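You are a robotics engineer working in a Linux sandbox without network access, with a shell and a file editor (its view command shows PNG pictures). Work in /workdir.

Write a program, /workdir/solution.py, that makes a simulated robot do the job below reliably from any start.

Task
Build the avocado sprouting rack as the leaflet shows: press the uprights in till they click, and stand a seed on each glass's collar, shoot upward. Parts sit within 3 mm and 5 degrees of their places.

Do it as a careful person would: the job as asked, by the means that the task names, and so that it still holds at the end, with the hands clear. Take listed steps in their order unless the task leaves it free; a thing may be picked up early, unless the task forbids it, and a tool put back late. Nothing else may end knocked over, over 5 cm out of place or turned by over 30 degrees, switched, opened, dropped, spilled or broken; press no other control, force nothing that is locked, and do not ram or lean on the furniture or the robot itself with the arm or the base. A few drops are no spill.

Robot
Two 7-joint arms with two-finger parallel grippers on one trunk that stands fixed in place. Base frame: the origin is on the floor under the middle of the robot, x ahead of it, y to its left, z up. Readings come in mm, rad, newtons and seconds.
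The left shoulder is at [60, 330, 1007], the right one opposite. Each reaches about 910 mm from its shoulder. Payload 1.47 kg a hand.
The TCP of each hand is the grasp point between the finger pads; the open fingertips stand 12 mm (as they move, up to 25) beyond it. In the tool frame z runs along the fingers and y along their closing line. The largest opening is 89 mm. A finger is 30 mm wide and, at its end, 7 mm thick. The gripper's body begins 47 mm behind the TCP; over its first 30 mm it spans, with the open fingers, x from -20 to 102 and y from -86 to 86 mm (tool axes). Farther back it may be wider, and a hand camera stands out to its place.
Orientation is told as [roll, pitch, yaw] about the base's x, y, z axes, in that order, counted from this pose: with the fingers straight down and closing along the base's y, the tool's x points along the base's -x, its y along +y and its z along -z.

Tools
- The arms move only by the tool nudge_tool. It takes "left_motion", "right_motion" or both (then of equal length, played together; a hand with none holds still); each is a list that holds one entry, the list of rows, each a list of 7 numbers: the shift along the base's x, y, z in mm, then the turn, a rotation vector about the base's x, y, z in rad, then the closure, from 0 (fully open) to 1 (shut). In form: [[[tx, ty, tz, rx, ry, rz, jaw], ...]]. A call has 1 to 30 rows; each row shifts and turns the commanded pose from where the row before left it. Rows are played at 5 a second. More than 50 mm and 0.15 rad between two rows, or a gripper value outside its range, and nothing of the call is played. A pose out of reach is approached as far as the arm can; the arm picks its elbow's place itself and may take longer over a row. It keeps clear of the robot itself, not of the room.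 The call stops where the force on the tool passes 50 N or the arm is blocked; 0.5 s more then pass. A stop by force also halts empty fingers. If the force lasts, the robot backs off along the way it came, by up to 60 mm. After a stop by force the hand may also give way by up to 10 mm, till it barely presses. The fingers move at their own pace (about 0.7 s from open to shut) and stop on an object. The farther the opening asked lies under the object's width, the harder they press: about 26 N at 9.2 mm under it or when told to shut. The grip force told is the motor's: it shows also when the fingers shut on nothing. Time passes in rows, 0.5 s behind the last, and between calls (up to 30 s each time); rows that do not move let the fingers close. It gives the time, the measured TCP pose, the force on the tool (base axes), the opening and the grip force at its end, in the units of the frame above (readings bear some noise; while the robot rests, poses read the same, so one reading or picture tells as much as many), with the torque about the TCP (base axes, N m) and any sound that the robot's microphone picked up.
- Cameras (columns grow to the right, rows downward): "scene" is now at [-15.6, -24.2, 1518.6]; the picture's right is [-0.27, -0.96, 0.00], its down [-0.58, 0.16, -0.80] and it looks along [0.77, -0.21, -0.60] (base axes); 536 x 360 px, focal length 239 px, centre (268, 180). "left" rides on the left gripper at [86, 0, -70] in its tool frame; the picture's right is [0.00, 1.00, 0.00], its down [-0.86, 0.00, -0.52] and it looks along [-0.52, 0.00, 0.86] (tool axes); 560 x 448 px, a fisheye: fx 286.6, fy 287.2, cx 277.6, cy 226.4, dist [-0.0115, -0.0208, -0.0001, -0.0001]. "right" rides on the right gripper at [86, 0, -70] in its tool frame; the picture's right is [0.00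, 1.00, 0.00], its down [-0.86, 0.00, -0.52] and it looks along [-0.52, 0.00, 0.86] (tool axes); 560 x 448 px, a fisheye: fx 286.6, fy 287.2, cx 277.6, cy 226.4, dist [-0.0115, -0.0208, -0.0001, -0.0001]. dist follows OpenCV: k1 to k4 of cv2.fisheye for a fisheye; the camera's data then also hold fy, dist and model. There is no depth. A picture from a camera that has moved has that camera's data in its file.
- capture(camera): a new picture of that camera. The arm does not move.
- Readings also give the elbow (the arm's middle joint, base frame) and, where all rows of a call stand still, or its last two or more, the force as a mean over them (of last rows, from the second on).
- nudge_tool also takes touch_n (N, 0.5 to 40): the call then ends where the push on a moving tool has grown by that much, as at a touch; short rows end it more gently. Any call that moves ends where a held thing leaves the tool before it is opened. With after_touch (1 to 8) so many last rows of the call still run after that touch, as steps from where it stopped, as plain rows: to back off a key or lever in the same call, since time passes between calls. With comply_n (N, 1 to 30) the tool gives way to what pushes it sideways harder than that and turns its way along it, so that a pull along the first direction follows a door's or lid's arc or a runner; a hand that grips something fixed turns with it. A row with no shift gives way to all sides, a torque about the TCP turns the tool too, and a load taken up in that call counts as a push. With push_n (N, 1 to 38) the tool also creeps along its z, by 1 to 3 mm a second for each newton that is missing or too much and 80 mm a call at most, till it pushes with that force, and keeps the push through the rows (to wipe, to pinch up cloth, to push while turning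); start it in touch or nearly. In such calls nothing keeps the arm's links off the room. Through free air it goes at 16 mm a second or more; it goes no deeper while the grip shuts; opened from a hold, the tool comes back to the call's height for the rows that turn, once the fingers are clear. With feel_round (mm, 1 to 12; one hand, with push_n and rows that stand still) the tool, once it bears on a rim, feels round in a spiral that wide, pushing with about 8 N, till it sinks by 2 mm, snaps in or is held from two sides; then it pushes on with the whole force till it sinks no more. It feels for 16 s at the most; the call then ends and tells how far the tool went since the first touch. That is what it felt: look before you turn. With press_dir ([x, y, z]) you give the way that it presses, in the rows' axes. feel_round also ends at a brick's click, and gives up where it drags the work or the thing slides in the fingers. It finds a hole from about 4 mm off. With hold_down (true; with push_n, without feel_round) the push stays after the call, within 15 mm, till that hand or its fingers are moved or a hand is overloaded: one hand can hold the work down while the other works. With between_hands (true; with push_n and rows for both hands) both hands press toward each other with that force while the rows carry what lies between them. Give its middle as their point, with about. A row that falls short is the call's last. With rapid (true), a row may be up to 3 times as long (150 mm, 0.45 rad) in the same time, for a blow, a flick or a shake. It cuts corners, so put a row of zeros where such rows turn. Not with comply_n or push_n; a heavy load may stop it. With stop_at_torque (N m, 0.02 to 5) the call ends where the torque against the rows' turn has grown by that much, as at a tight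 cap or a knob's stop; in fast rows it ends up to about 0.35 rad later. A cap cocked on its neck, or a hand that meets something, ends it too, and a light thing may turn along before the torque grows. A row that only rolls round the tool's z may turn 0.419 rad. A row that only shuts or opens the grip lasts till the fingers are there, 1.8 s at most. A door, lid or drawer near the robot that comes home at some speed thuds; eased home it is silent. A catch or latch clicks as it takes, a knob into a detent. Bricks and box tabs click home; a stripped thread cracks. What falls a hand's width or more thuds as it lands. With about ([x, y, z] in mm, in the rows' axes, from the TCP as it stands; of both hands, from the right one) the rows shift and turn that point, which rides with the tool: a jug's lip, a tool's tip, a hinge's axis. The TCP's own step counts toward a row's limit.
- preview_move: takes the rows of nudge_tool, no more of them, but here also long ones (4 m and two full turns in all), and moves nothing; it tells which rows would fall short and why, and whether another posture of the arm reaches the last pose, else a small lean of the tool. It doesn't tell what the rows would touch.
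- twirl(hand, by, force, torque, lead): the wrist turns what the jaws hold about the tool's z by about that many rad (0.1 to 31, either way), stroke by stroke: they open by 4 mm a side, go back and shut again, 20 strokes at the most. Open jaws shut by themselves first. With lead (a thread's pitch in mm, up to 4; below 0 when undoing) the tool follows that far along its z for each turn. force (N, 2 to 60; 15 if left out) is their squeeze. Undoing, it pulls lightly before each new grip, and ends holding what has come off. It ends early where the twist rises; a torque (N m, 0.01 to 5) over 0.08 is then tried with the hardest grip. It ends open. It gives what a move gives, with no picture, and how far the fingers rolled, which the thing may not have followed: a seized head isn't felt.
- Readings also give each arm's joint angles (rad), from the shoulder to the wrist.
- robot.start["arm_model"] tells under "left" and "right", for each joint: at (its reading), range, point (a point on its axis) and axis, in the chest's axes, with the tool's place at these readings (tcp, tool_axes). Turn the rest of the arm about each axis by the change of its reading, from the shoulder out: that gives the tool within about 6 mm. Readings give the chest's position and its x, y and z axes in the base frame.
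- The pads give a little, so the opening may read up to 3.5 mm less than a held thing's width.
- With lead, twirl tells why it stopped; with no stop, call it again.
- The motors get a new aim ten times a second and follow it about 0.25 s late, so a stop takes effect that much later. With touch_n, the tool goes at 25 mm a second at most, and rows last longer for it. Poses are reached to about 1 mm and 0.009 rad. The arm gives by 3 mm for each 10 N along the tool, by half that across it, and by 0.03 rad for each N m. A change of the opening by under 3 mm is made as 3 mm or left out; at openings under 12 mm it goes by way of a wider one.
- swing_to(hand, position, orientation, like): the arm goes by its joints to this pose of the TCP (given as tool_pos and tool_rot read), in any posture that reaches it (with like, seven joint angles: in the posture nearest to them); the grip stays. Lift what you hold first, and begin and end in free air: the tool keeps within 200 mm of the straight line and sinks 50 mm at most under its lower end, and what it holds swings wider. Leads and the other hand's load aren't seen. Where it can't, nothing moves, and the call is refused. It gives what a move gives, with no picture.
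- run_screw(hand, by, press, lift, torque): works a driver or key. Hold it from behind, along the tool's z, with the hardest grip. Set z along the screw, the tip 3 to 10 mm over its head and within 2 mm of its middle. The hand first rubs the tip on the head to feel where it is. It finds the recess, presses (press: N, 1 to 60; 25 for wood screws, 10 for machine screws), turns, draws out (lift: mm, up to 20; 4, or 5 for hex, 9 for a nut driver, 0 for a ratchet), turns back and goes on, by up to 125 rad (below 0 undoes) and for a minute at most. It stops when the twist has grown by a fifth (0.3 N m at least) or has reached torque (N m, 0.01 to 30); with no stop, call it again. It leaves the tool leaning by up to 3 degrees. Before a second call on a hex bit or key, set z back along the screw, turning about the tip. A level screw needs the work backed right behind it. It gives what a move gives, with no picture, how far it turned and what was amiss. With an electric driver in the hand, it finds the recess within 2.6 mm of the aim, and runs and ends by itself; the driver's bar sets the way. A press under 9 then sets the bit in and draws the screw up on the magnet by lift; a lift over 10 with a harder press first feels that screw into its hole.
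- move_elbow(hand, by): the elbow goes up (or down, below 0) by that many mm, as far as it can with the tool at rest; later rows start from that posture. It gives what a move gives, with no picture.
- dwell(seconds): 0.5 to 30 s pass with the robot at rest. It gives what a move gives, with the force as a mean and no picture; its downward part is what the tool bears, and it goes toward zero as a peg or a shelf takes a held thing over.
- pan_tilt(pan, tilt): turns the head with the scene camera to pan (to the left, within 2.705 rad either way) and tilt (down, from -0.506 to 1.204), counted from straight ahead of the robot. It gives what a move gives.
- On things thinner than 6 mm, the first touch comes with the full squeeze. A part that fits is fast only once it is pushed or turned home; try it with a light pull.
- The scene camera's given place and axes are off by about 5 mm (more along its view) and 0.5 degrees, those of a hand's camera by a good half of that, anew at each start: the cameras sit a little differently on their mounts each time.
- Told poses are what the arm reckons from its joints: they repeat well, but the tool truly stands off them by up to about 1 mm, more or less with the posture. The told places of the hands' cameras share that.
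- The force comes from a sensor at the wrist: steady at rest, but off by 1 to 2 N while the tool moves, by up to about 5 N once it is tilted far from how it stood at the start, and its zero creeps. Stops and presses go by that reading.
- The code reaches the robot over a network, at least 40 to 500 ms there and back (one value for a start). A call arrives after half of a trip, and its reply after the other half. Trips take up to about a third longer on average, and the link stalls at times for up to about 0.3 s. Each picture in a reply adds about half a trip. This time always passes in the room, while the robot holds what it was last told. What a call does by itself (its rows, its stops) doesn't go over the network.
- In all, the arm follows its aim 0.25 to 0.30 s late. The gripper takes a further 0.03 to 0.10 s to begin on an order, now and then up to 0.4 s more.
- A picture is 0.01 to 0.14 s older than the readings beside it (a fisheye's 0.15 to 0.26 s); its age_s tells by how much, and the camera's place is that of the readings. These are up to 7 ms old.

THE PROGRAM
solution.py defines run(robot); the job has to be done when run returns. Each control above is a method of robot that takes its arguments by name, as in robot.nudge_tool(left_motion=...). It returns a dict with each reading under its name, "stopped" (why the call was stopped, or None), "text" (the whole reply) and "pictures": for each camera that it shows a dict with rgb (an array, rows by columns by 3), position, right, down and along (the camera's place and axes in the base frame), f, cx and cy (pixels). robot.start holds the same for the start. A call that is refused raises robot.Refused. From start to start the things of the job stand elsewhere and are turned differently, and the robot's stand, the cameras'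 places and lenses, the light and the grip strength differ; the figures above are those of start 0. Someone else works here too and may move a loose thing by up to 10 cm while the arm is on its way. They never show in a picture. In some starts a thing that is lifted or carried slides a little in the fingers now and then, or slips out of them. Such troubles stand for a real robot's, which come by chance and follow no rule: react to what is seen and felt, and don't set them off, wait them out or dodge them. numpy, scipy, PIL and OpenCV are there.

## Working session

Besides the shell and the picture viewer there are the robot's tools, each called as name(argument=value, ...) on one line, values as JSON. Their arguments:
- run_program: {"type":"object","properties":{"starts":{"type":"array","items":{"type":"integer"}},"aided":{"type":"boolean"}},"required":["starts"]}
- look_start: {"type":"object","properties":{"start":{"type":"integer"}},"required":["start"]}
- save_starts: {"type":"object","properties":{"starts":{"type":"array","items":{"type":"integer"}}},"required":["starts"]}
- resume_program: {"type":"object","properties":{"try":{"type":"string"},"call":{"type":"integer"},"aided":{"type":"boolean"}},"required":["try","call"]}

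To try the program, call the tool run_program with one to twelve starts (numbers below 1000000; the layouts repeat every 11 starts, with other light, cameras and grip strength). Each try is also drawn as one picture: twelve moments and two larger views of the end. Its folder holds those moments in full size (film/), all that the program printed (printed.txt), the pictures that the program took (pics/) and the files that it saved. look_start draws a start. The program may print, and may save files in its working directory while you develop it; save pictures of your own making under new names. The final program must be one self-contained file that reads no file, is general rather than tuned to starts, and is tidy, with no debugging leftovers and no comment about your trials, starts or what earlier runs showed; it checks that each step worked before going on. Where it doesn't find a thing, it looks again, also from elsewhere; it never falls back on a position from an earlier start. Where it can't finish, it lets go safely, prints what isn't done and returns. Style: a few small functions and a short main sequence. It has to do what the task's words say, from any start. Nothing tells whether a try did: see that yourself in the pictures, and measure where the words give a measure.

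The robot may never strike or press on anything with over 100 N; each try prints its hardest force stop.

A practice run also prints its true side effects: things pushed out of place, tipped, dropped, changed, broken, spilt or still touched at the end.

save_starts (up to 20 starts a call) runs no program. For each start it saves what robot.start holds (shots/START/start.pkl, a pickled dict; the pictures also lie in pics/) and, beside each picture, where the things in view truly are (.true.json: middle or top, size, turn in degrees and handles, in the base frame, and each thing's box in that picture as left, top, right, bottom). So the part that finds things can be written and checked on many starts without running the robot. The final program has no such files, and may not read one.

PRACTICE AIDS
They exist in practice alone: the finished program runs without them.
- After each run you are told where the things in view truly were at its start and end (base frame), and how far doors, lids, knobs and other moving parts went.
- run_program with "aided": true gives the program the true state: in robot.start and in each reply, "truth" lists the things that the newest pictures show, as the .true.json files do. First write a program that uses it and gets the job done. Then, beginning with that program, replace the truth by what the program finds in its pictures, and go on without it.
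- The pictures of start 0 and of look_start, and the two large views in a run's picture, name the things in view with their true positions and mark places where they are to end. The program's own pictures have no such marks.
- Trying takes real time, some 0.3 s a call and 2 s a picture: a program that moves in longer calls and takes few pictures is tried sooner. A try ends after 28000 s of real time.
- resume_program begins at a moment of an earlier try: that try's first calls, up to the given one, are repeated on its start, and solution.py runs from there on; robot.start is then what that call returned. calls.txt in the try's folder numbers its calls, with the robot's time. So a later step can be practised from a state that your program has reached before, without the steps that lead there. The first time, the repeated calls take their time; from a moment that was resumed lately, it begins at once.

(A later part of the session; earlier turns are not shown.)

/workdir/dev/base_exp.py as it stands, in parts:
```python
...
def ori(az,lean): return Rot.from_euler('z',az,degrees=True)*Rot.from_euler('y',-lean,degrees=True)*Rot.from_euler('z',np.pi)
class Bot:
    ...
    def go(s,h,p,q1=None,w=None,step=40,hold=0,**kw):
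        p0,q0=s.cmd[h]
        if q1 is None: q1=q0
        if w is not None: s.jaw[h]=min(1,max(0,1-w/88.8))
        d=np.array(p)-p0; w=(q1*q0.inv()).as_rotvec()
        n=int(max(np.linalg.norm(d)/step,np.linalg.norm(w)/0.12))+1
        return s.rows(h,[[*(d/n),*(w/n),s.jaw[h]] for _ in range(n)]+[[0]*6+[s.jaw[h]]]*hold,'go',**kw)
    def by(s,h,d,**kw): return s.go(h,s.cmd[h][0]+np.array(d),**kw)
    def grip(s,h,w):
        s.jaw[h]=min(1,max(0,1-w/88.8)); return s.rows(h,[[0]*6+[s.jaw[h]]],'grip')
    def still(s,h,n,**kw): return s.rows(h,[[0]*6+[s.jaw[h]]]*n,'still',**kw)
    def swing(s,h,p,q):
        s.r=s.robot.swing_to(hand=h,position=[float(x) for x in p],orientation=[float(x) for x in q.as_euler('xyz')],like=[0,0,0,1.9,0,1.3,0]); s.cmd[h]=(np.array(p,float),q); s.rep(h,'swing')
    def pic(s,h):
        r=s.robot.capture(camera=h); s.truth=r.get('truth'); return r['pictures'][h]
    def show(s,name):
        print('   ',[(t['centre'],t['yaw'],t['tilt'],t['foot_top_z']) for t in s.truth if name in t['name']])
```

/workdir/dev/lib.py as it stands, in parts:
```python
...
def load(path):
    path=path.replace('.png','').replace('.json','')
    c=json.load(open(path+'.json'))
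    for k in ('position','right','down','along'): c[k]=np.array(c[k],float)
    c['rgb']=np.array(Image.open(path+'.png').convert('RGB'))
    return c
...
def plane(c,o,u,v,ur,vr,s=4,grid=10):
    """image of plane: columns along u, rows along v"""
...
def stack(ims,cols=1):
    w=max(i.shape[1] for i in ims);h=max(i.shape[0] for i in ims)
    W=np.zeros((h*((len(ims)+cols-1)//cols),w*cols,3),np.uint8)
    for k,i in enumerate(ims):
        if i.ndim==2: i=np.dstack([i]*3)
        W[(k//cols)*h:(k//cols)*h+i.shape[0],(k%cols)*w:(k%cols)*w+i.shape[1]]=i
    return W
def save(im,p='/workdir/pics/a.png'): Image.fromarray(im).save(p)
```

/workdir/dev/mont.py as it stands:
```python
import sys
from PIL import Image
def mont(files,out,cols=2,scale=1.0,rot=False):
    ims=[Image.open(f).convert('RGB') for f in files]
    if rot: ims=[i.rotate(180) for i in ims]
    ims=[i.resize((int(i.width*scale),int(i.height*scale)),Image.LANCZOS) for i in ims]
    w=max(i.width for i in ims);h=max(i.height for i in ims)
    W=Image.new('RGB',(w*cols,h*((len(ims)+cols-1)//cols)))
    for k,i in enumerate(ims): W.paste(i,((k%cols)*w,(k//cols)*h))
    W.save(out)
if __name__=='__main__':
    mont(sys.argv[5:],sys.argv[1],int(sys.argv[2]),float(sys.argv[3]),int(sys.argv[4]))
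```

View /workdir/pics/a.png

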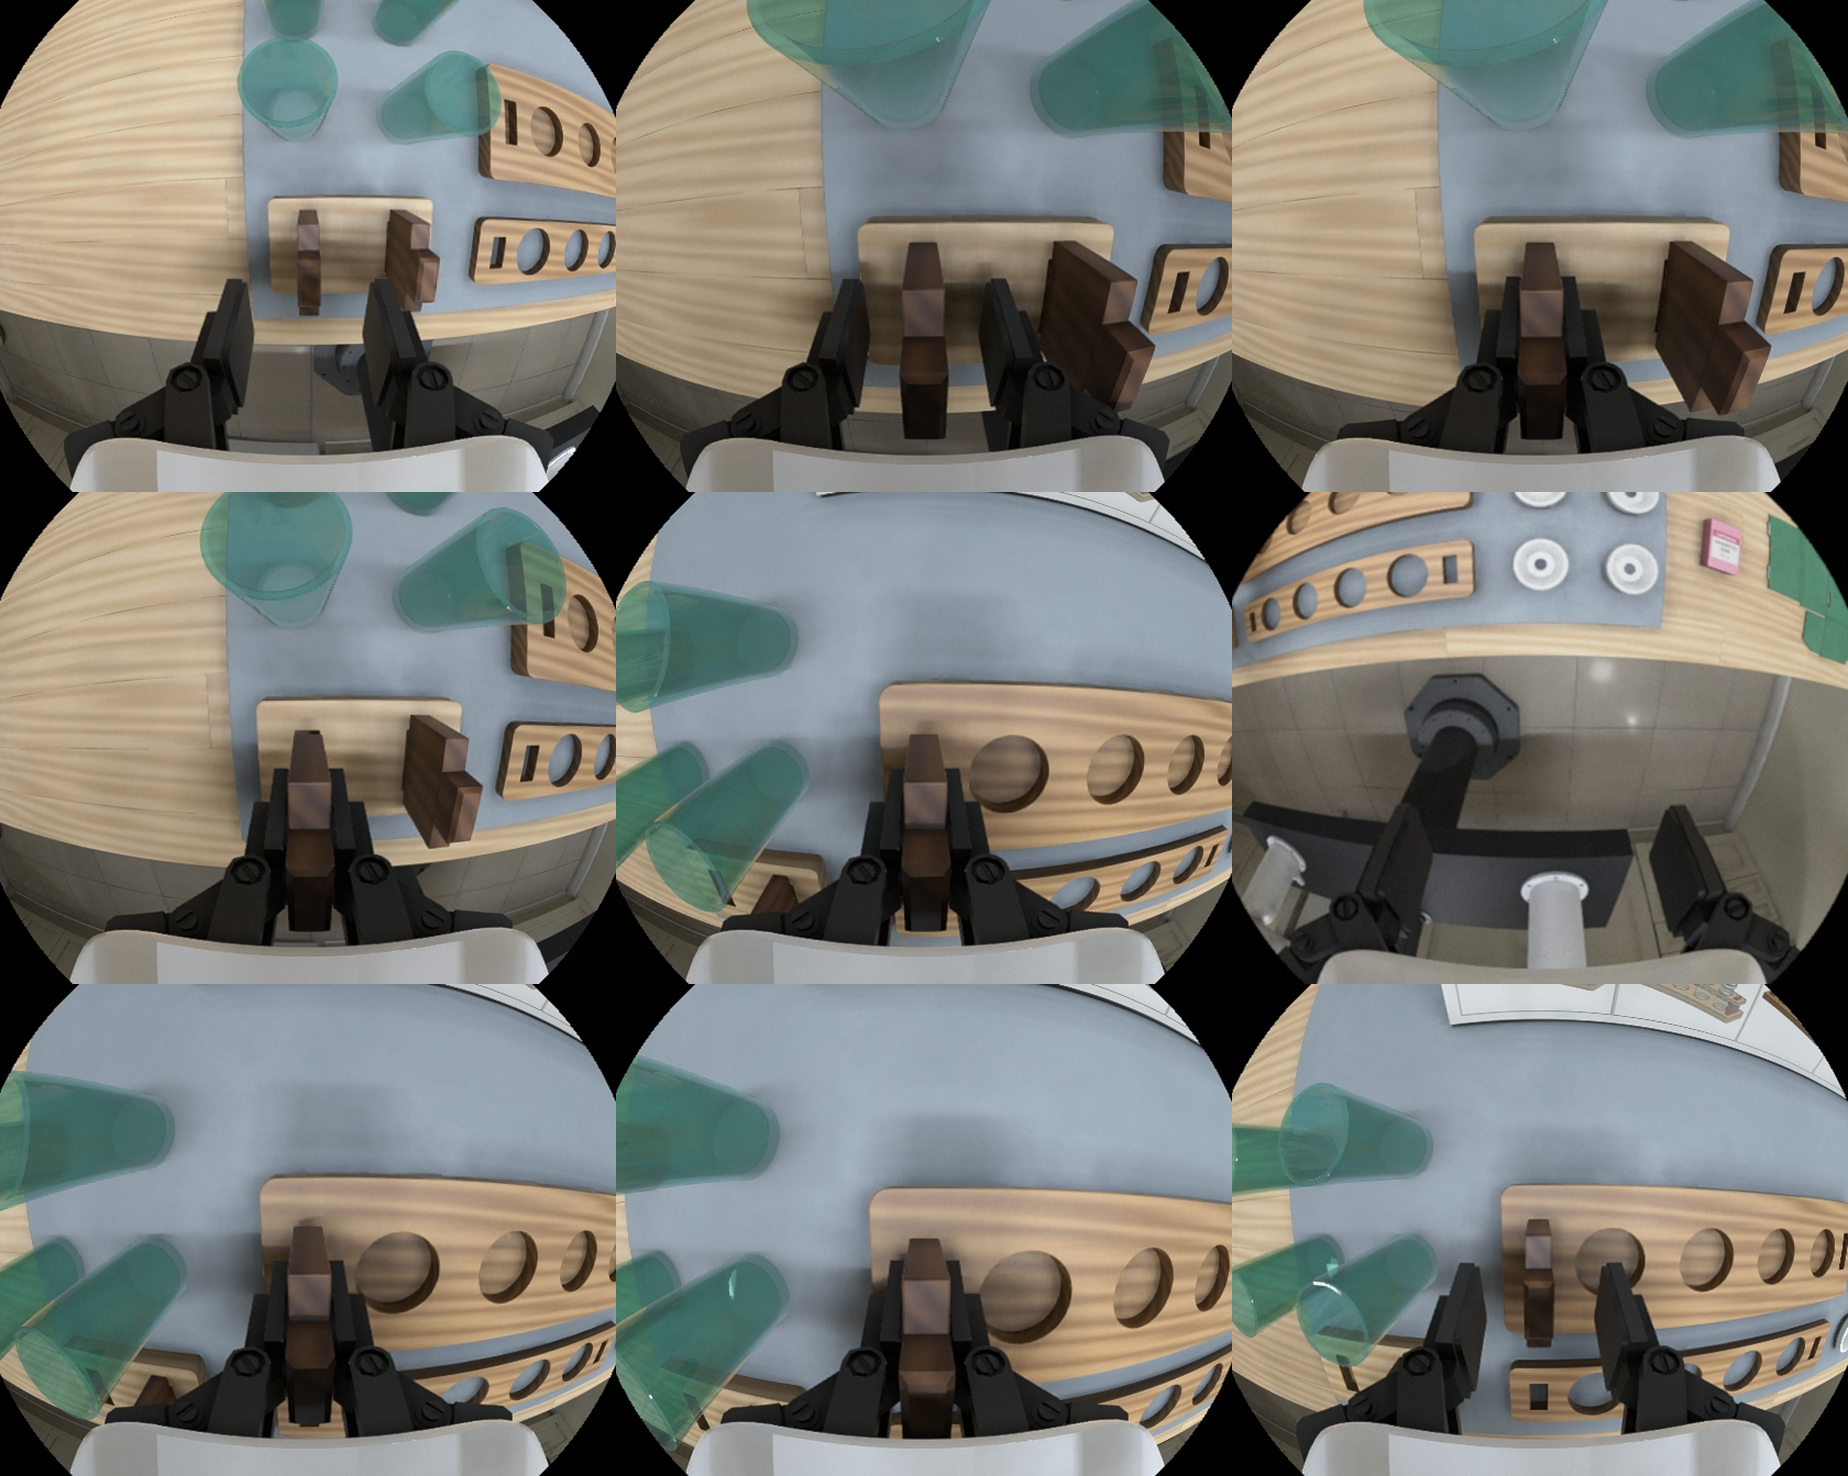

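```bash
cd /workdir; cat dev/base_exp.py > solution.py; cat >> solution.py <<'EOF'
def run(robot):
    b=Bot(robot)
    b.swing('left',[500,250,1000],ori(0,0)); b.swing('right',[500,-300,1000],ori(0,0))
    # gripper seen from the other hand
    b.go('left',[560,60,1000],ori(90,0)); b.go('right',[560,-90,940],ori(90,115))
    for w in (88.8,60,45,12):
        b.grip('left',w); b.pic('right')
    b.go('left',[560,60,1000],ori(0,0),w=60,hold=2); b.pic('right')
    b.go('right',[500,-300,1000],ori(0,0))
    h='left'
    b.go(h,[598,247,900],ori(0,15),w=35)
    b.go(h,[598,247,812],hold=2)
    b.grip(h,0)
    b.by(h,[0,0,80],step=20)
    b.go(h,[598,86,900])
    b.go(h,[702,86,880])
    b.go(h,[702,86,830],hold=2)
    for i in range(12): b.by(h,[0,0,-2.2],hold=2)
    b.pic(h); b.show('upright'); b.show('base')
    b.grip(h,30); b.by(h,[0,0,70]); b.pic(h); b.show('upright')
    b.go(h,[450,450,1000],ori(0,0))
    h='right'
    b.go(h,[560,0,950],ori(0,35),w=35)
    b.go(h,[598,183,900],ori(0,35),w=35)
    b.go(h,[598,183,812],hold=2); b.pic(h)
    b.grip(h,0)
    b.by(h,[0,0,80],step=20)
    b.go(h,[598,0,900]); b.go(h,[702,-214,880])
    b.go(h,[702,-214,830],hold=2); b.pic(h); b.show('upright')
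    for i in range(12): b.by(h,[0,0,-2.2],hold=2)
    b.pic(h); b.show('upright'); b.show('base')
    b.grip(h,30); b.by(h,[0,0,70]); b.pic(h); b.show('upright')
EOF
```

```text
(no output)
```

run_program(starts=[0], aided=true)

```text
start 0: the program ran to its end; ended at 97 s after 65 calls; force stops 0; side effects: none; picture: runs/005_start0/film.png
truly, at the start (base frame, mm): rack base middle [702.0, -64.0, 764.0], turned -90.0 degrees; sprouting glass middle [695.0, 176.0, 806.0], turned -90.0 degrees; sprouting glass middle [695.0, 256.0, 806.0], turned -90.0 degrees; sprouting glass middle [775.0, 176.0, 806.0], turned -90.0 degrees; sprouting glass middle [775.0, 256.0, 806.0], turned -90.0 degrees; rack rail middle [592.0, -65.0, 760.0], turned -90.0 degrees; seed collar middle [594.0, -300.0, 763.0], turned -90.0 degrees; sprouted seed middle [750.0, -299.0, 785.0], turned -90.0 degrees; seed collar middle [594.0, -385.0, 763.0], turned -90.0 degrees; sprouted seed middle [750.0, -369.0, 785.0], turned -40.0 degrees; seed collar middle [676.0, -300.0, 763.0], turned -90.0 degrees; sprouted seed middle [818.0, -299.0, 785.0], turned 10.0 degrees; seed collar middle [676.0, -385.0, 763.0], turned -90.0 degrees; sprouted seed middle [818.0, -369.0, 785.0], turned 60.0 degrees; rack upright middle [598.0, 247.0, 800.0], turned -90.0 degrees; rack upright middle [598.0, 183.0, 800.0], turned -90.0 degrees
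truly, at the end (base frame, mm): rack base middle [702.0, -64.0, 764.0], turned -89.0 degrees; sprouting glass middle [695.0, 176.0, 806.0], turned -90.0 degrees; sprouting glass middle [695.0, 256.0, 806.0], turned -90.0 degrees; sprouting glass middle [775.0, 176.0, 806.0], turned -90.0 degrees; sprouting glass middle [775.0, 256.0, 806.0], turned -90.0 degrees; rack rail middle [592.0, -65.0, 760.0], turned -90.0 degrees; seed collar middle [594.0, -300.0, 763.0], turned -90.0 degrees; sprouted seed middle [750.0, -299.0, 785.0], turned -90.0 degrees; seed collar middle [594.0, -385.0, 763.0], turned -90.0 degrees; sprouted seed middle [750.0, -369.0, 785.0], turned -40.0 degrees; seed collar middle [676.0, -300.0, 763.0], turned -90.0 degrees; sprouted seed middle [818.0, -299.0, 785.0], turned 10.0 degrees; seed collar middle [676.0, -385.0, 763.0], turned -90.0 degrees; sprouted seed middle [818.0, -369.0, 785.0], turned 60.0 degrees; rack upright middle [700.0, 86.0, 803.0], turned -90.0 degrees; rack upright middle [703.0, -214.0, 804.0], turned -90.0 degrees
597.7   1.  900.2] [-0.3  1.   0.2] [ 0.    -0.     0.002] F [0.0, -0.2, 0.2] T [0.02, 0.04, 0.0] w 12.0 26.1 
go r 76.3 [ 701.8 -213.2  880.7] [-0.2  0.8  0.7] [ 0.    -0.     0.002] F [0.1, -0.5, 0.1] T [0.06, 0.03, 0.03] w 12.0 25.9 
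go r 78.5 [ 701.9 -214.4  830.7] [-0.1 -0.4  0.7] [ 0.002 -0.     0.003] F [0.1, -0.4, 0.2] T [0.04, 0.06, 0.02] w 12.0 25.7 
    [([700.0, 86.0, 803.0], -90.0, 0, [762.0, 843.0]), ([702.0, -215.0, 819.0], -90.0, 0, [778.0, 859.0])]
go r 79.9 [ 702.2 -214.2  828.7] [ 0.2 -0.2  0.9] [ 0.002 -0.     0.003] F [0.1, -0.2, 0.5] T [0.03, 0.07, 0.02] w 12.0 26.0 
go r 81.2 [ 702.2 -214.2  826.6] [ 0.2 -0.2  1. ] [ 0.002 -0.     0.003] F [0.0, -0.2, 0.2] T [0.02, 0.04, 0.02] w 12.0 26.2 
go r 82.4 [ 702.2 -214.2  825.5] [ 0.2 -0.2  2.1] [ 0.    -0.001  0.004] F [2.0, -0.6, 2.7] T [-0.01, 0.0, 0.03] w 12.0 25.8 
go r 83.7 [ 701.7 -214.1  821.4] [-0.3 -0.1  0.2] [0.002 0.002 0.003] F [0.2, -0.2, 0.4] T [0.03, 0.08, 0.02] w 12.0 25.6 
go r 84.9 [ 701.7 -214.2  819.6] [-0.3 -0.2  0.6] [ 0.002 -0.     0.003] F [-0.1, 0.0, 0.3] T [0.0, 0.05, 0.0] w 12.0 26.0 
go r 86.1 [ 701.8 -214.3  817.7] [-0.2 -0.3  0.9] [ 0.002 -0.     0.003] F [0.0, 0.1, 0.2] T [-0.02, 0.05, -0.01] w 12.0 25.6 
go r 87.4 [ 701.8 -214.4  815.6] [-0.2 -0.4  1. ] [ 0.002 -0.     0.003] F [0.1, -0.1, 0.7] T [0.0, 0.09, 0.01] w 12.0 26.2 
go r 88.6 [ 702.1 -214.2  815.6] [ 0.1 -0.2  3.2] [ 0.002 -0.     0.003] F [0.1, -0.1, 3.2] T [-0.02, 0.07, 0.0] w 12.0 25.9 
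go r 89.9 [ 702.3 -214.1  815.5] [ 0.3 -0.1  5.3] [ 0.    -0.002  0.004] F [-1.3, -0.8, 6.2] T [-0.03, 0.12, 0.0] w 12.0 25.9 
go r 91.1 [ 702.5 -213.8  815.3] [0.5 0.2 7.3] [ 0.002 -0.007  0.005] F [-0.8, -0.9, 8.7] T [-0.03, 0.06, 0.05] w 12.0 26.0 
go r 92.3 [ 703.  -213.9  815. ] [1.  0.1 9.2] [ 0.003 -0.009  0.006] F [-1.8, -0.9, 11.2] T [-0.01, 0.14, 0.04] w 12.0 25.6 
go r 93.6 [ 703.8 -214.1  814.4] [ 1.8 -0.1 10.8] [ 0.002 -0.011  0.003] F [0.1, -1.3, 12.2] T [0.03, -0.03, 0.05] w 12.0 26.1 
    [([700.0, 86.0, 803.0], -90.0, 0, [762.0, 843.0]), ([704.0, -214.0, 803.0], -90.0, 1, [762.0, 845.0])]
    [([702.0, -64.0, 764.0], -89.0, 0, [754.0, 774.0])]
grip r 95.6 [ 703.5 -214.1  814.6] [ 1.5 -0.1 11. ] [ 0.002 -0.011  0.003] F [0.0, -0.3, 0.5] T [0.03, 0.04, 0.02] w 30.1 0.1 
go r 96.8 [ 701.5 -214.2  874.4] [-0.5 -0.2  0.8] [ 0.004 -0.002  0.002] F [0.1, -0.2, 0.3] T [0.01, 0.04, 0.0] w 30.1 0.0 
    [([700.0, 86.0, 803.0], -90.0, 0, [762.0, 843.0]), ([703.0, -214.0, 804.0], -90.0, 0, [763.0, 844.0])]
```

```bash
cd /workdir; d=$(ls -d runs/* | tail -1); echo $d; cut -c1-420 $d/printed.txt | head -40|tail -28; cd $d/pics; python3 /workdir/dev/mont.py /workdir/pics/a.png 4 0.85 0 $(ls *.png | grep -v ^000)
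```

```text
runs/005_start0
grip l 33.7 [597.6 246.9 812.1] [-0.4 -0.1  0.1] [ 0.002  0.002 -0.001] F [-0.2, 0.2, 0.6] T [-0.05, 0.0, -0.01] w 12.0 25.9 
go l 35.4 [597.6 247.  892.1] [-0.4  0.   0.1] [ 0.002  0.002 -0.001] F [0.0, 0.3, -0.2] T [-0.04, 0.0, -0.01] w 12.0 26.0 
go l 37.2 [598.1  85.4 899.6] [ 0.1 -0.6 -0.4] [ 0.002  0.004 -0.001] F [-0.2, 0.0, 0.1] T [0.0, 0.0, 0.0] w 12.0 26.2 
go l 38.5 [702.   86.4 879.2] [ 0.   0.4 -0.8] [-0.    -0.    -0.002] F [0.1, 0.2, 0.0] T [-0.03, 0.04, -0.01] w 12.0 25.8 
go l 40.0 [701.4  85.9 829.7] [-0.6 -0.1 -0.3] [-0.002  0.001 -0.002] F [-0.4, 0.0, -0.1] T [-0.01, -0.05, 0.0] w 12.0 26.2 
go l 41.2 [701.6  85.6 827.4] [-0.4 -0.4 -0.4] [ 0.     0.001 -0.002] F [0.1, 0.1, 0.2] T [-0.01, 0.03, 0.0] w 12.0 25.7 
go l 42.5 [701.8  85.7 825.8] [-0.2 -0.3  0.2] [ 0.     0.001 -0.002] F [-0.1, 0.0, 0.2] T [0.0, 0.0, 0.0] w 12.0 26.4 
go l 43.7 [701.6  85.7 825. ] [-0.4 -0.3  1.6] [ 0.     0.001 -0.002] F [-1.1, 0.3, 3.1] T [0.0, 0.01, 0.0] w 12.0 26.1 
go l 45.0 [701.7  85.5 824.9] [-0.3 -0.5  3.7] [0.002 0.002 0.001] F [-4.8, 1.5, 7.6] T [0.08, 0.1, 0.04] w 12.0 26.1 
go l 46.2 [701.5  85.5 824.8] [-0.5 -0.5  5.8] [-0.    -0.002 -0.002] F [-4.7, 1.0, 8.9] T [0.03, 0.16, 0.03] w 12.0 26.1 
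go l 47.5 [701.6  85.5 824.7] [-0.4 -0.5  7.9] [ 0.    -0.004  0.   ] F [-5.8, 1.6, 11.3] T [0.05, 0.11, 0.04] w 12.0 25.7 
go l 48.7 [701.6  85.4 824.6] [-0.4 -0.6 10. ] [-0.    -0.004 -0.002] F [-7.7, 2.5, 14.1] T [0.06, 0.15, 0.04] w 12.0 26.3 
go l 49.9 [702.1  85.3 824.1] [ 0.1 -0.7 11.7] [ 0.    -0.007  0.   ] F [-7.9, 2.6, 15.7] T [0.07, 0.14, 0.07] w 12.0 25.4 
go l 51.2 [703.4  85.3 822.8] [ 1.4 -0.7 12.6] [ 0.    -0.011  0.001] F [-8.1, 3.5, 17.7] T [0.09, 0.05, 0.0] w 12.0 26.0 
go l 52.4 [701.9  85.6 809.9] [-0.1 -0.4  1.9] [-0.    -0.008 -0.001] F [-2.6, 0.5, 4.1] T [-0.05, -0.27, 0.01] w 12.0 26.0 ['heard: snap']
go l 53.6 [701.9  85.6 809.6] [-0.1 -0.4  3.8] [-0.    -0.008 -0.002] F [-4.8, 1.4, 6.7] T [0.0, -0.18, -0.01] w 12.0 26.1 
go l 54.9 [702.   85.6 809.6] [ 0.  -0.4  6. ] [-0.    -0.007 -0.002] F [-5.1, 1.9, 8.3] T [0.01, -0.13, -0.03] w 12.0 26.0 
    [([701.0, 86.0, 803.0], -90.0, 0, [762.0, 843.0]), ([598.0, 183.0, 800.0], -90.0, 0, [760.0, 841.0])]
    [([702.0, -64.0, 764.0], -89.0, 0, [754.0, 774.0])]
grip l 56.5 [701.9  85.7 809.5] [-0.1 -0.3  5.9] [-0.002 -0.01  -0.002] F [-0.2, 0.3, 0.4] T [-0.04, 0.0, -0.01] w 30.1 0.1 
go l 57.5 [701.5  85.5 872.9] [-0.5 -0.5 -0.7] [-0.    -0.002 -0.002] F [-0.1, 0.3, -0.6] T [-0.05, -0.03, 0.0] w 30.1 0.1 
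    [([700.0, 86.0, 803.0], -90.0, 0, [762.0, 843.0]), ([598.0, 183.0, 800.0], -90.0, 0, [760.0, 841.0])]
go l 60.7 [449.6 450.1 999. ] [-0.4  0.1 -1. ] [-0.005  0.    -0.004] F [0.4, 0.1, -0.3] T [0.0, 0.07, 0.0] w 30.1 0.1 
go r 63.7 [560.4  -1.1 950.6] [ 0.4 -1.1  0.6] [-0.     0.001  0.002] F [0.0, -0.3, 0.5] T [0.03, 0.06, 0.02] w 34.7 0.1 
go r 66.2 [598.4 182.7 901.5] [ 0.4 -0.3  1.5] [-0.     0.001  0.002] F [0.1, -0.4, 0.6] T [0.04, 0.07, 0.01] w 34.7 0.1 
go r 68.6 [597.9 182.9 812.3] [-0.1 -0.1  0.3] [-0.     0.001  0.002] F [0.1, -0.4, 0.5] T [0.04, 0.04, 0.03] w 34.7 0.1 
grip r 70.2 [598.  182.9 812.3] [-0.  -0.1  0.3] [-0.     0.001  0.002] F [0.0, -0.4, 0.6] T [0.04, 0.05, 0.03] w 12.0 26.0 
go r 71.8 [598.5 182.9 892.1] [ 0.5 -0.1  0.1] [-0.     0.002  0.002] F [0.4, -0.4, 0.0] T [0.05, 0.07, 0.02] w 12.0 26.4 
```

View /workdir/pics/a.png

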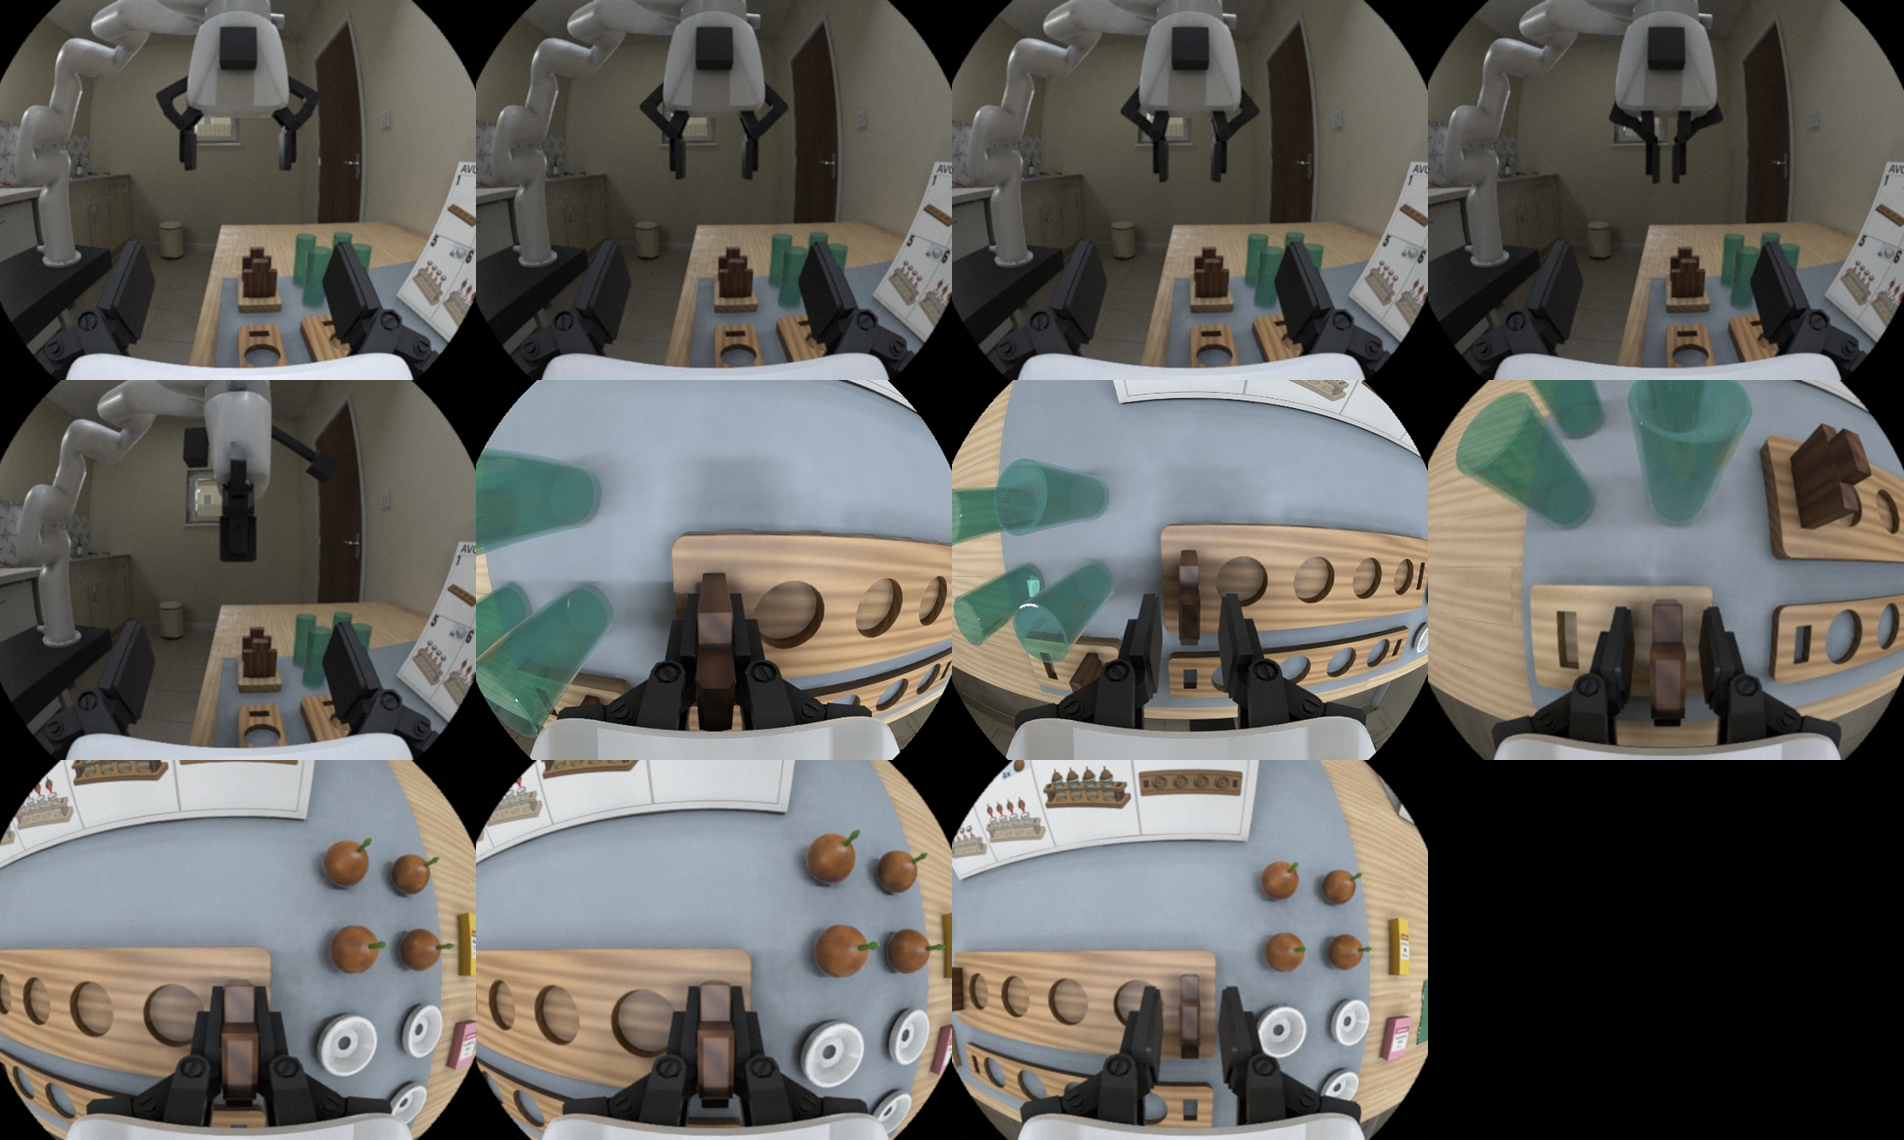

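```bash
cd /workdir/dev; ls ../runs/005_start0/pics/*.png | xargs -n1 basename | tr '\n' ' '; python3 -c "
from lib import *
import glob
fs=[f for f in sorted(glob.glob('/workdir/runs/005_start0/pics/*.png')) if '/000' not in f]
ims=[plane(load(f),[560,60,1000],[1,0,0],[0,0,-1],(-110,110),(-190,40),2.7) for f in fs[:5]]
ims=[np.clip(i.astype(float)*1.6,0,255).astype(np.uint8) for i in ims]
save(stack(ims,3))
"
```

```text
000_left.png 000_right.png 000_scene.png 008_right.png 010_right.png 012_right.png 014_right.png 017_right.png 043_left.png 046_left.png 053_right.png 061_right.png 076_right.png 080_right.png 
```

View /workdir/pics/a.png

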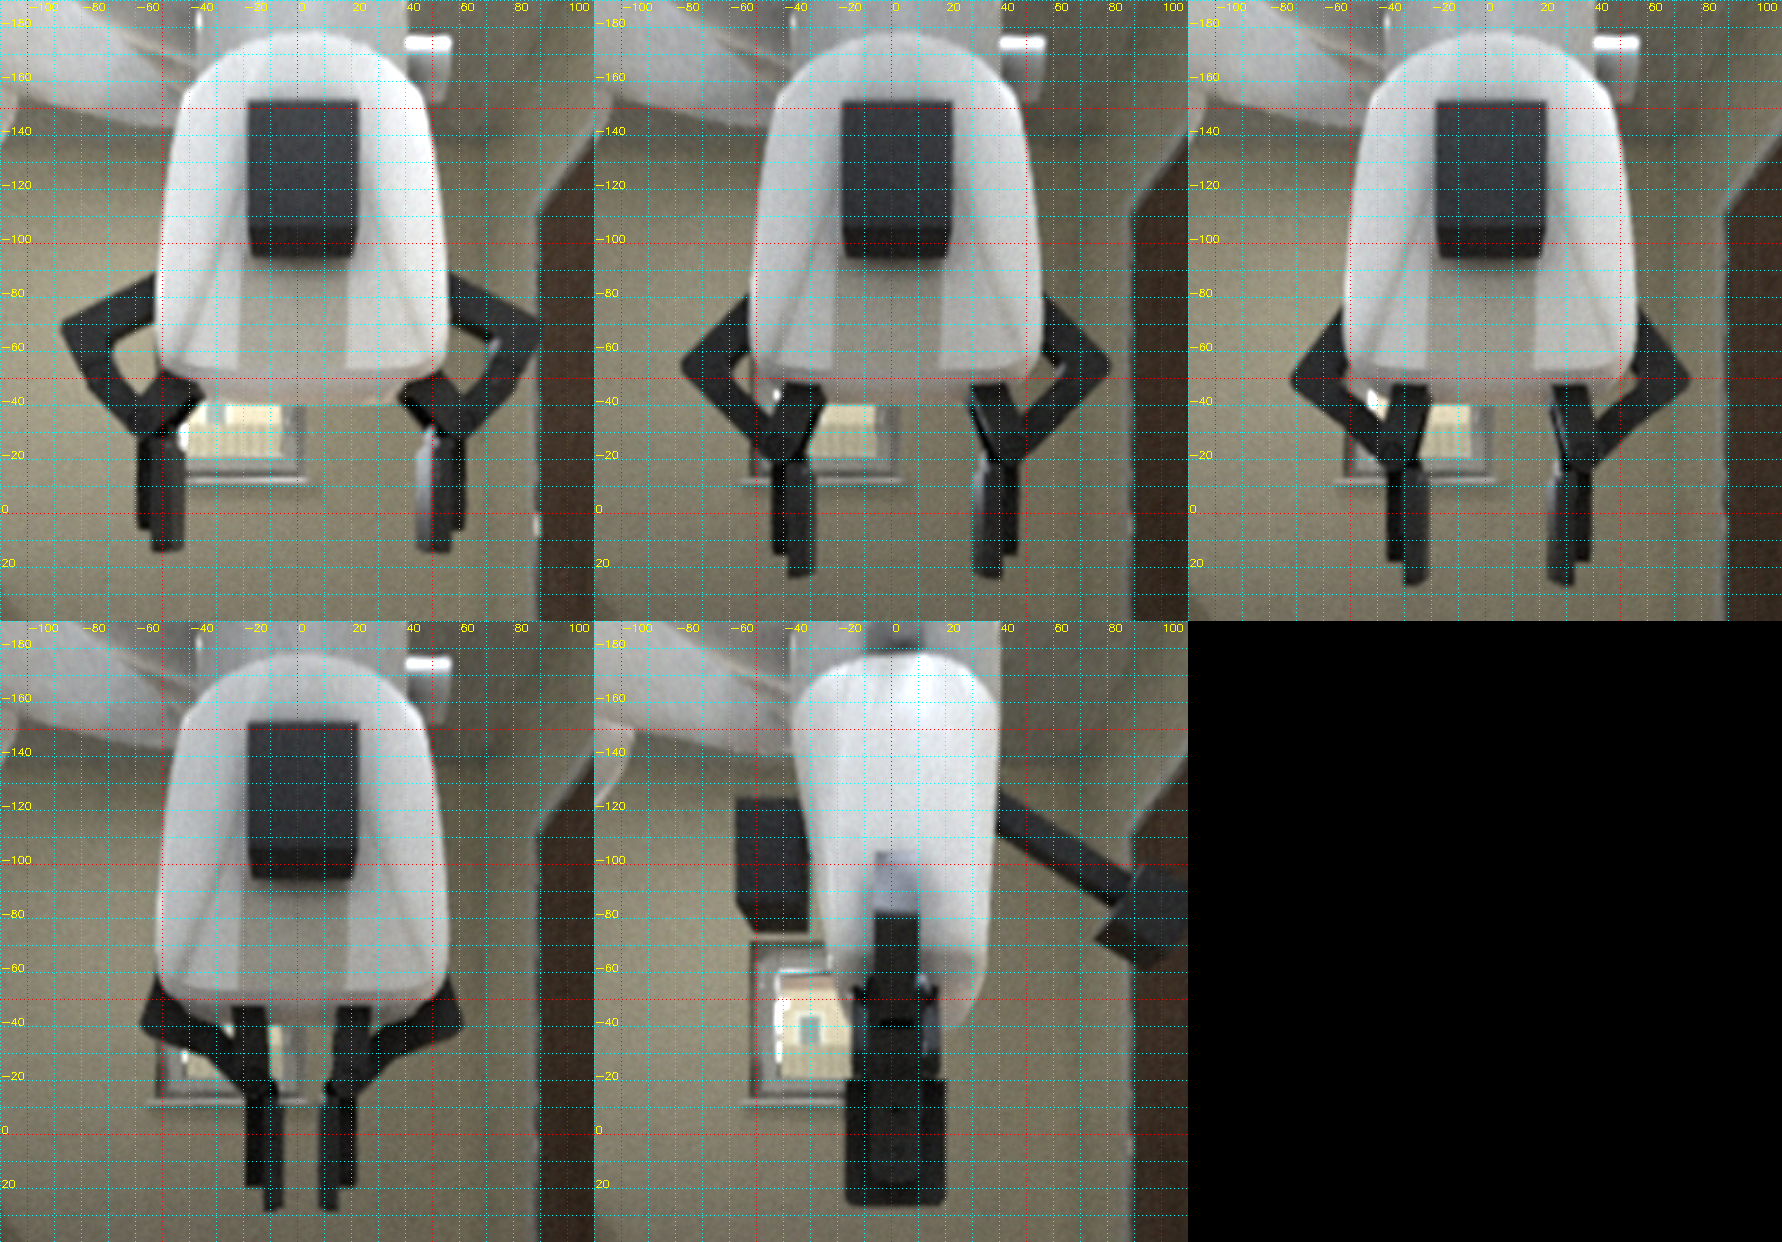

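```bash
cd /workdir; tail -8 runs/005_start0/calls.txt; cat >> dev/base_exp.py <<'EOF'
def tipz(w): return -29.7+np.sqrt(54.7**2-(w/2-9)**2)
def tcp_for(p,q,w,back):
    "TCP such that p lies on the pads' middle line, `back` mm behind the tips"
    z=q.apply([0,0,-1]); return np.array(p,float)-z*(tipz(w)-back)
EOF
cat dev/base_exp.py > solution.py; cat >> solution.py <<'EOF'
def run(robot):
    b=Bot(robot); h='right'; b.jaw[h]=1; b.jaw['left']=0
    b.still(h,3,push_n=22,press_dir=[0,0,-1]); b.still(h,8,push_n=22,press_dir=[0,0,-1])
    b.grip(h,30); b.by(h,[0,0,70]); b.pic(h); b.show('upright'); b.show('base')
    q=ori(90,15)
    b.go(h,[600,-150,950],ori(45,25),w=72)
    g=tcp_for([592,-65,765],q,58,5.5)
    b.go(h,g+[0,0,100],q,hold=2); b.pic(h)
    b.go(h,g,hold=2); b.pic(h); b.grip(h,0)
    b.by(h,[0,0,110],step=20,hold=2); b.pic(h); b.show('rail')
    b.go(h,g+[110,1,110]);b.go(h,g+[110,1,94],hold=2); b.pic(h); b.show('rail'); b.show('upright')
    for i in range(9): b.by(h,[0,0,-3],hold=2)
    b.pic(h); b.show('rail'); b.show('upright')
    b.grip(h,72); b.by(h,[0,0,80],hold=2); b.pic(h); b.show('rail')
    b.go(h,[500,-350,1000],ori(0,10))
    h='left'
    for (x,y),hy,az,lean in [((695,176),-169,-35,38),((775,176),-99,-30,30),((695,256),-29,-20,25),((775,256),41,-10,22)]:
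        q=ori(az,lean); g=tcp_for([x,y,850],q,42,16)
        b.go(h,g+[0,0,120],q,w=58,hold=2); b.pic(h)
        b.go(h,g,hold=2); b.pic(h); b.grip(h,0)
        b.by(h,[0,0,120],step=25,hold=2); b.pic(h); b.show('glass')
        t=g+[702-x,hy-y,0]
        b.go(h,t+[0,0,120]); b.go(h,t+[0,0,92],hold=2); b.pic(h); b.show('glass')
        b.by(h,[0,0,-95],step=5,touch_n=4); b.pic(h); b.show('glass')
        b.grip(h,56); b.by(h,[0,0,90],hold=2); b.pic(h); b.show('glass')
    b.go(h,[450,400,1000],ori(0,10))
EOF
```

```text
58 89.9 s nudge_tool
59 91.1 s nudge_tool
60 92.3 s nudge_tool
61 93.6 s nudge_tool
62 93.7 s capture
63 95.6 s nudge_tool
64 96.8 s nudge_tool
65 96.8 s capture
```

resume_program(try="runs/005_start0", call=61, aided=true)

```text
start 0: the program ran to its end; ended at 219 s after 91 calls; force stops 1, the hardest at 50 N; side effects: none; picture: runs/006_start0/film.png
truly, at the start (base frame, mm): rack base middle [702.0, -64.0, 764.0], turned -90.0 degrees; sprouting glass middle [695.0, 176.0, 806.0], turned -90.0 degrees; sprouting glass middle [695.0, 256.0, 806.0], turned -90.0 degrees; sprouting glass middle [775.0, 176.0, 806.0], turned -90.0 degrees; sprouting glass middle [775.0, 256.0, 806.0], turned -90.0 degrees; rack rail middle [592.0, -65.0, 760.0], turned -90.0 degrees; seed collar middle [594.0, -300.0, 763.0], turned -90.0 degrees; sprouted seed middle [750.0, -299.0, 785.0], turned -90.0 degrees; seed collar middle [594.0, -385.0, 763.0], turned -90.0 degrees; sprouted seed middle [750.0, -369.0, 785.0], turned -40.0 degrees; seed collar middle [676.0, -300.0, 763.0], turned -90.0 degrees; sprouted seed middle [818.0, -299.0, 785.0], turned 10.0 degrees; seed collar middle [676.0, -385.0, 763.0], turned -90.0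 degrees; sprouted seed middle [818.0, -369.0, 785.0], turned 60.0 degrees; rack upright middle [598.0, 247.0, 800.0], turned -90.0 degrees; rack upright middle [598.0, 183.0, 800.0], turned -90.0 degrees
truly, at the end (base frame, mm): rack base middle [701.0, -64.0, 764.0], turned -90.0 degrees; sprouting glass middle [703.0, -169.0, 813.0], turned -90.0 degrees; sprouting glass middle [702.0, -30.0, 813.0], turned -90.0 degrees; sprouting glass middle [702.0, -99.0, 813.0], turned -90.0 degrees; sprouting glass middle [701.0, 41.0, 813.0], turned -90.0 degrees; rack rail middle [701.0, -65.0, 830.0], turned -90.0 degrees; seed collar middle [594.0, -300.0, 763.0], turned -90.0 degrees; sprouted seed middle [750.0, -299.0, 785.0], turned -90.0 degrees; seed collar middle [594.0, -385.0, 763.0], turned -90.0 degrees; sprouted seed middle [750.0, -369.0, 785.0], turned -40.0 degrees; seed collar middle [676.0, -300.0, 763.0], turned -90.0 degrees; sprouted seed middle [818.0, -299.0, 785.0], turned 10.0 degrees; seed collar middle [676.0, -385.0, 763.0], turned -90.0 degrees; sprouted seed middle [818.0, -369.0, 785.0], turned 60.0 degrees; rack upright middle [700.0, 86.0, 803.0], turned -90.0 degrees; rack upright middle [702.0, -214.0, 803.0], turned -90.0 degrees
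58.9 0.1 ['stops so far: 1, the hardest at 50 N']
go l 199.2 [772.2 257.6 856.8] [ 0.   1.1 -0.3] [ 0.002  0.002 -0.001] F [-0.3, 0.0, 0.3] T [0.01, -0.01, 0.0] w 58.9 0.0 ['stops so far: 1, the hardest at 50 N']
grip l 201.2 [772.3 257.3 857.2] [0.1 0.8 0.1] [ 0.002  0.002 -0.001] F [-0.4, -0.1, 0.4] T [0.01, 0.0, 0.0] w 41.6 25.9 ['stops so far: 1, the hardest at 50 N']
go l 203.2 [772.1 256.9 976.9] [-0.1  0.4 -0.2] [ 0.002  0.002 -0.001] F [-0.2, 0.0, -0.6] T [0.01, 0.0, 0.01] w 41.6 26.4 ['stops so far: 1, the hardest at 50 N']
    [([703.0, -169.0, 813.0], -90.0, 0, [761.0, 865.0]), ([702.0, -30.0, 813.0], -90.0, 0, [761.0, 865.0]), ([702.0, -99.0, 813.0], -90.0, 0, [761.0, 865.0]), ([775.0, 256.0, 926.0], -90.0, 0, [874.0, 978.0])]
go l 206.0 [699.   43.3 976.6] [-0.2  1.8 -0.5] [ 0.002  0.002 -0.001] F [0.0, 0.0, -0.4] T [0.01, 0.02, 0.01] w 41.6 25.7 ['stops so far: 1, the hardest at 50 N']
go l 208.0 [699.   42.  948.5] [-0.2  0.5 -0.6] [ 0.002  0.002 -0.001] F [-0.2, 0.0, -0.4] T [0.01, 0.01, 0.0] w 41.6 25.9 ['stops so far: 1, the hardest at 50 N']
    [([703.0, -169.0, 813.0], -90.0, 0, [761.0, 865.0]), ([702.0, -30.0, 813.0], -90.0, 0, [761.0, 865.0]), ([702.0, -99.0, 813.0], -90.0, 0, [761.0, 865.0]), ([702.0, 41.0, 898.0], -90.0, 0, [846.0, 950.0])]
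go l 212.7 [698.9  41.9 864.4] [-0.3  0.4 10.3] [ 0.002 -0.    -0.   ] F [0.0, 0.0, 0.5] T [-0.01, -0.05, -0.01] w 41.6 25.8 ['stops so far: 1, the hardest at 50 N', "stopped in row 20 (left hand): the force on the tool changed by as much as was asked; the commanded pose now lies on the row's line, as far along as the tool got"]
    [([703.0, -169.0, 813.0], -90.0, 0, [761.0, 865.0]), ([702.0, -30.0, 813.0], -90.0, 0, [761.0, 865.0]), ([702.0, -99.0, 813.0], -90.0, 0, [761.0, 865.0]), ([702.0, 41.0, 814.0], -90.0, 0, [761.0, 866.0])]
grip l 213.8 [698.9  41.9 864.3] [ 0.   0.  -0.1] [0. 0. 0.] F [-0.3, 0.1, 0.7] T [-0.01, 0.0, 0.0] w 56.0 0.0 ['stops so far: 1, the hardest at 50 N']
go l 215.5 [698.9  42.4 955.3] [0.  0.5 0.9] [0. 0. 0.] F [-0.1, 0.1, 0.5] T [-0.01, 0.02, 0.0] w 56.0 0.1 ['stops so far: 1, the hardest at 50 N']
    [([703.0, -169.0, 813.0], -90.0, 0, [761.0, 865.0]), ([702.0, -30.0, 813.0], -90.0, 0, [761.0, 865.0]), ([702.0, -99.0, 813.0], -90.0, 0, [761.0, 865.0]), ([701.0, 41.0, 813.0], -90.0, 0, [761.0, 865.0])]
go l 219.2 [ 451.3  400.3 1000. ] [1.3 0.3 0. ] [ 0.     0.002 -0.002] F [-0.2, -0.2, 0.4] T [0.02, -0.02, 0.01] w 56.0 0.2 ['stops so far: 1, the hardest at 50 N']
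```

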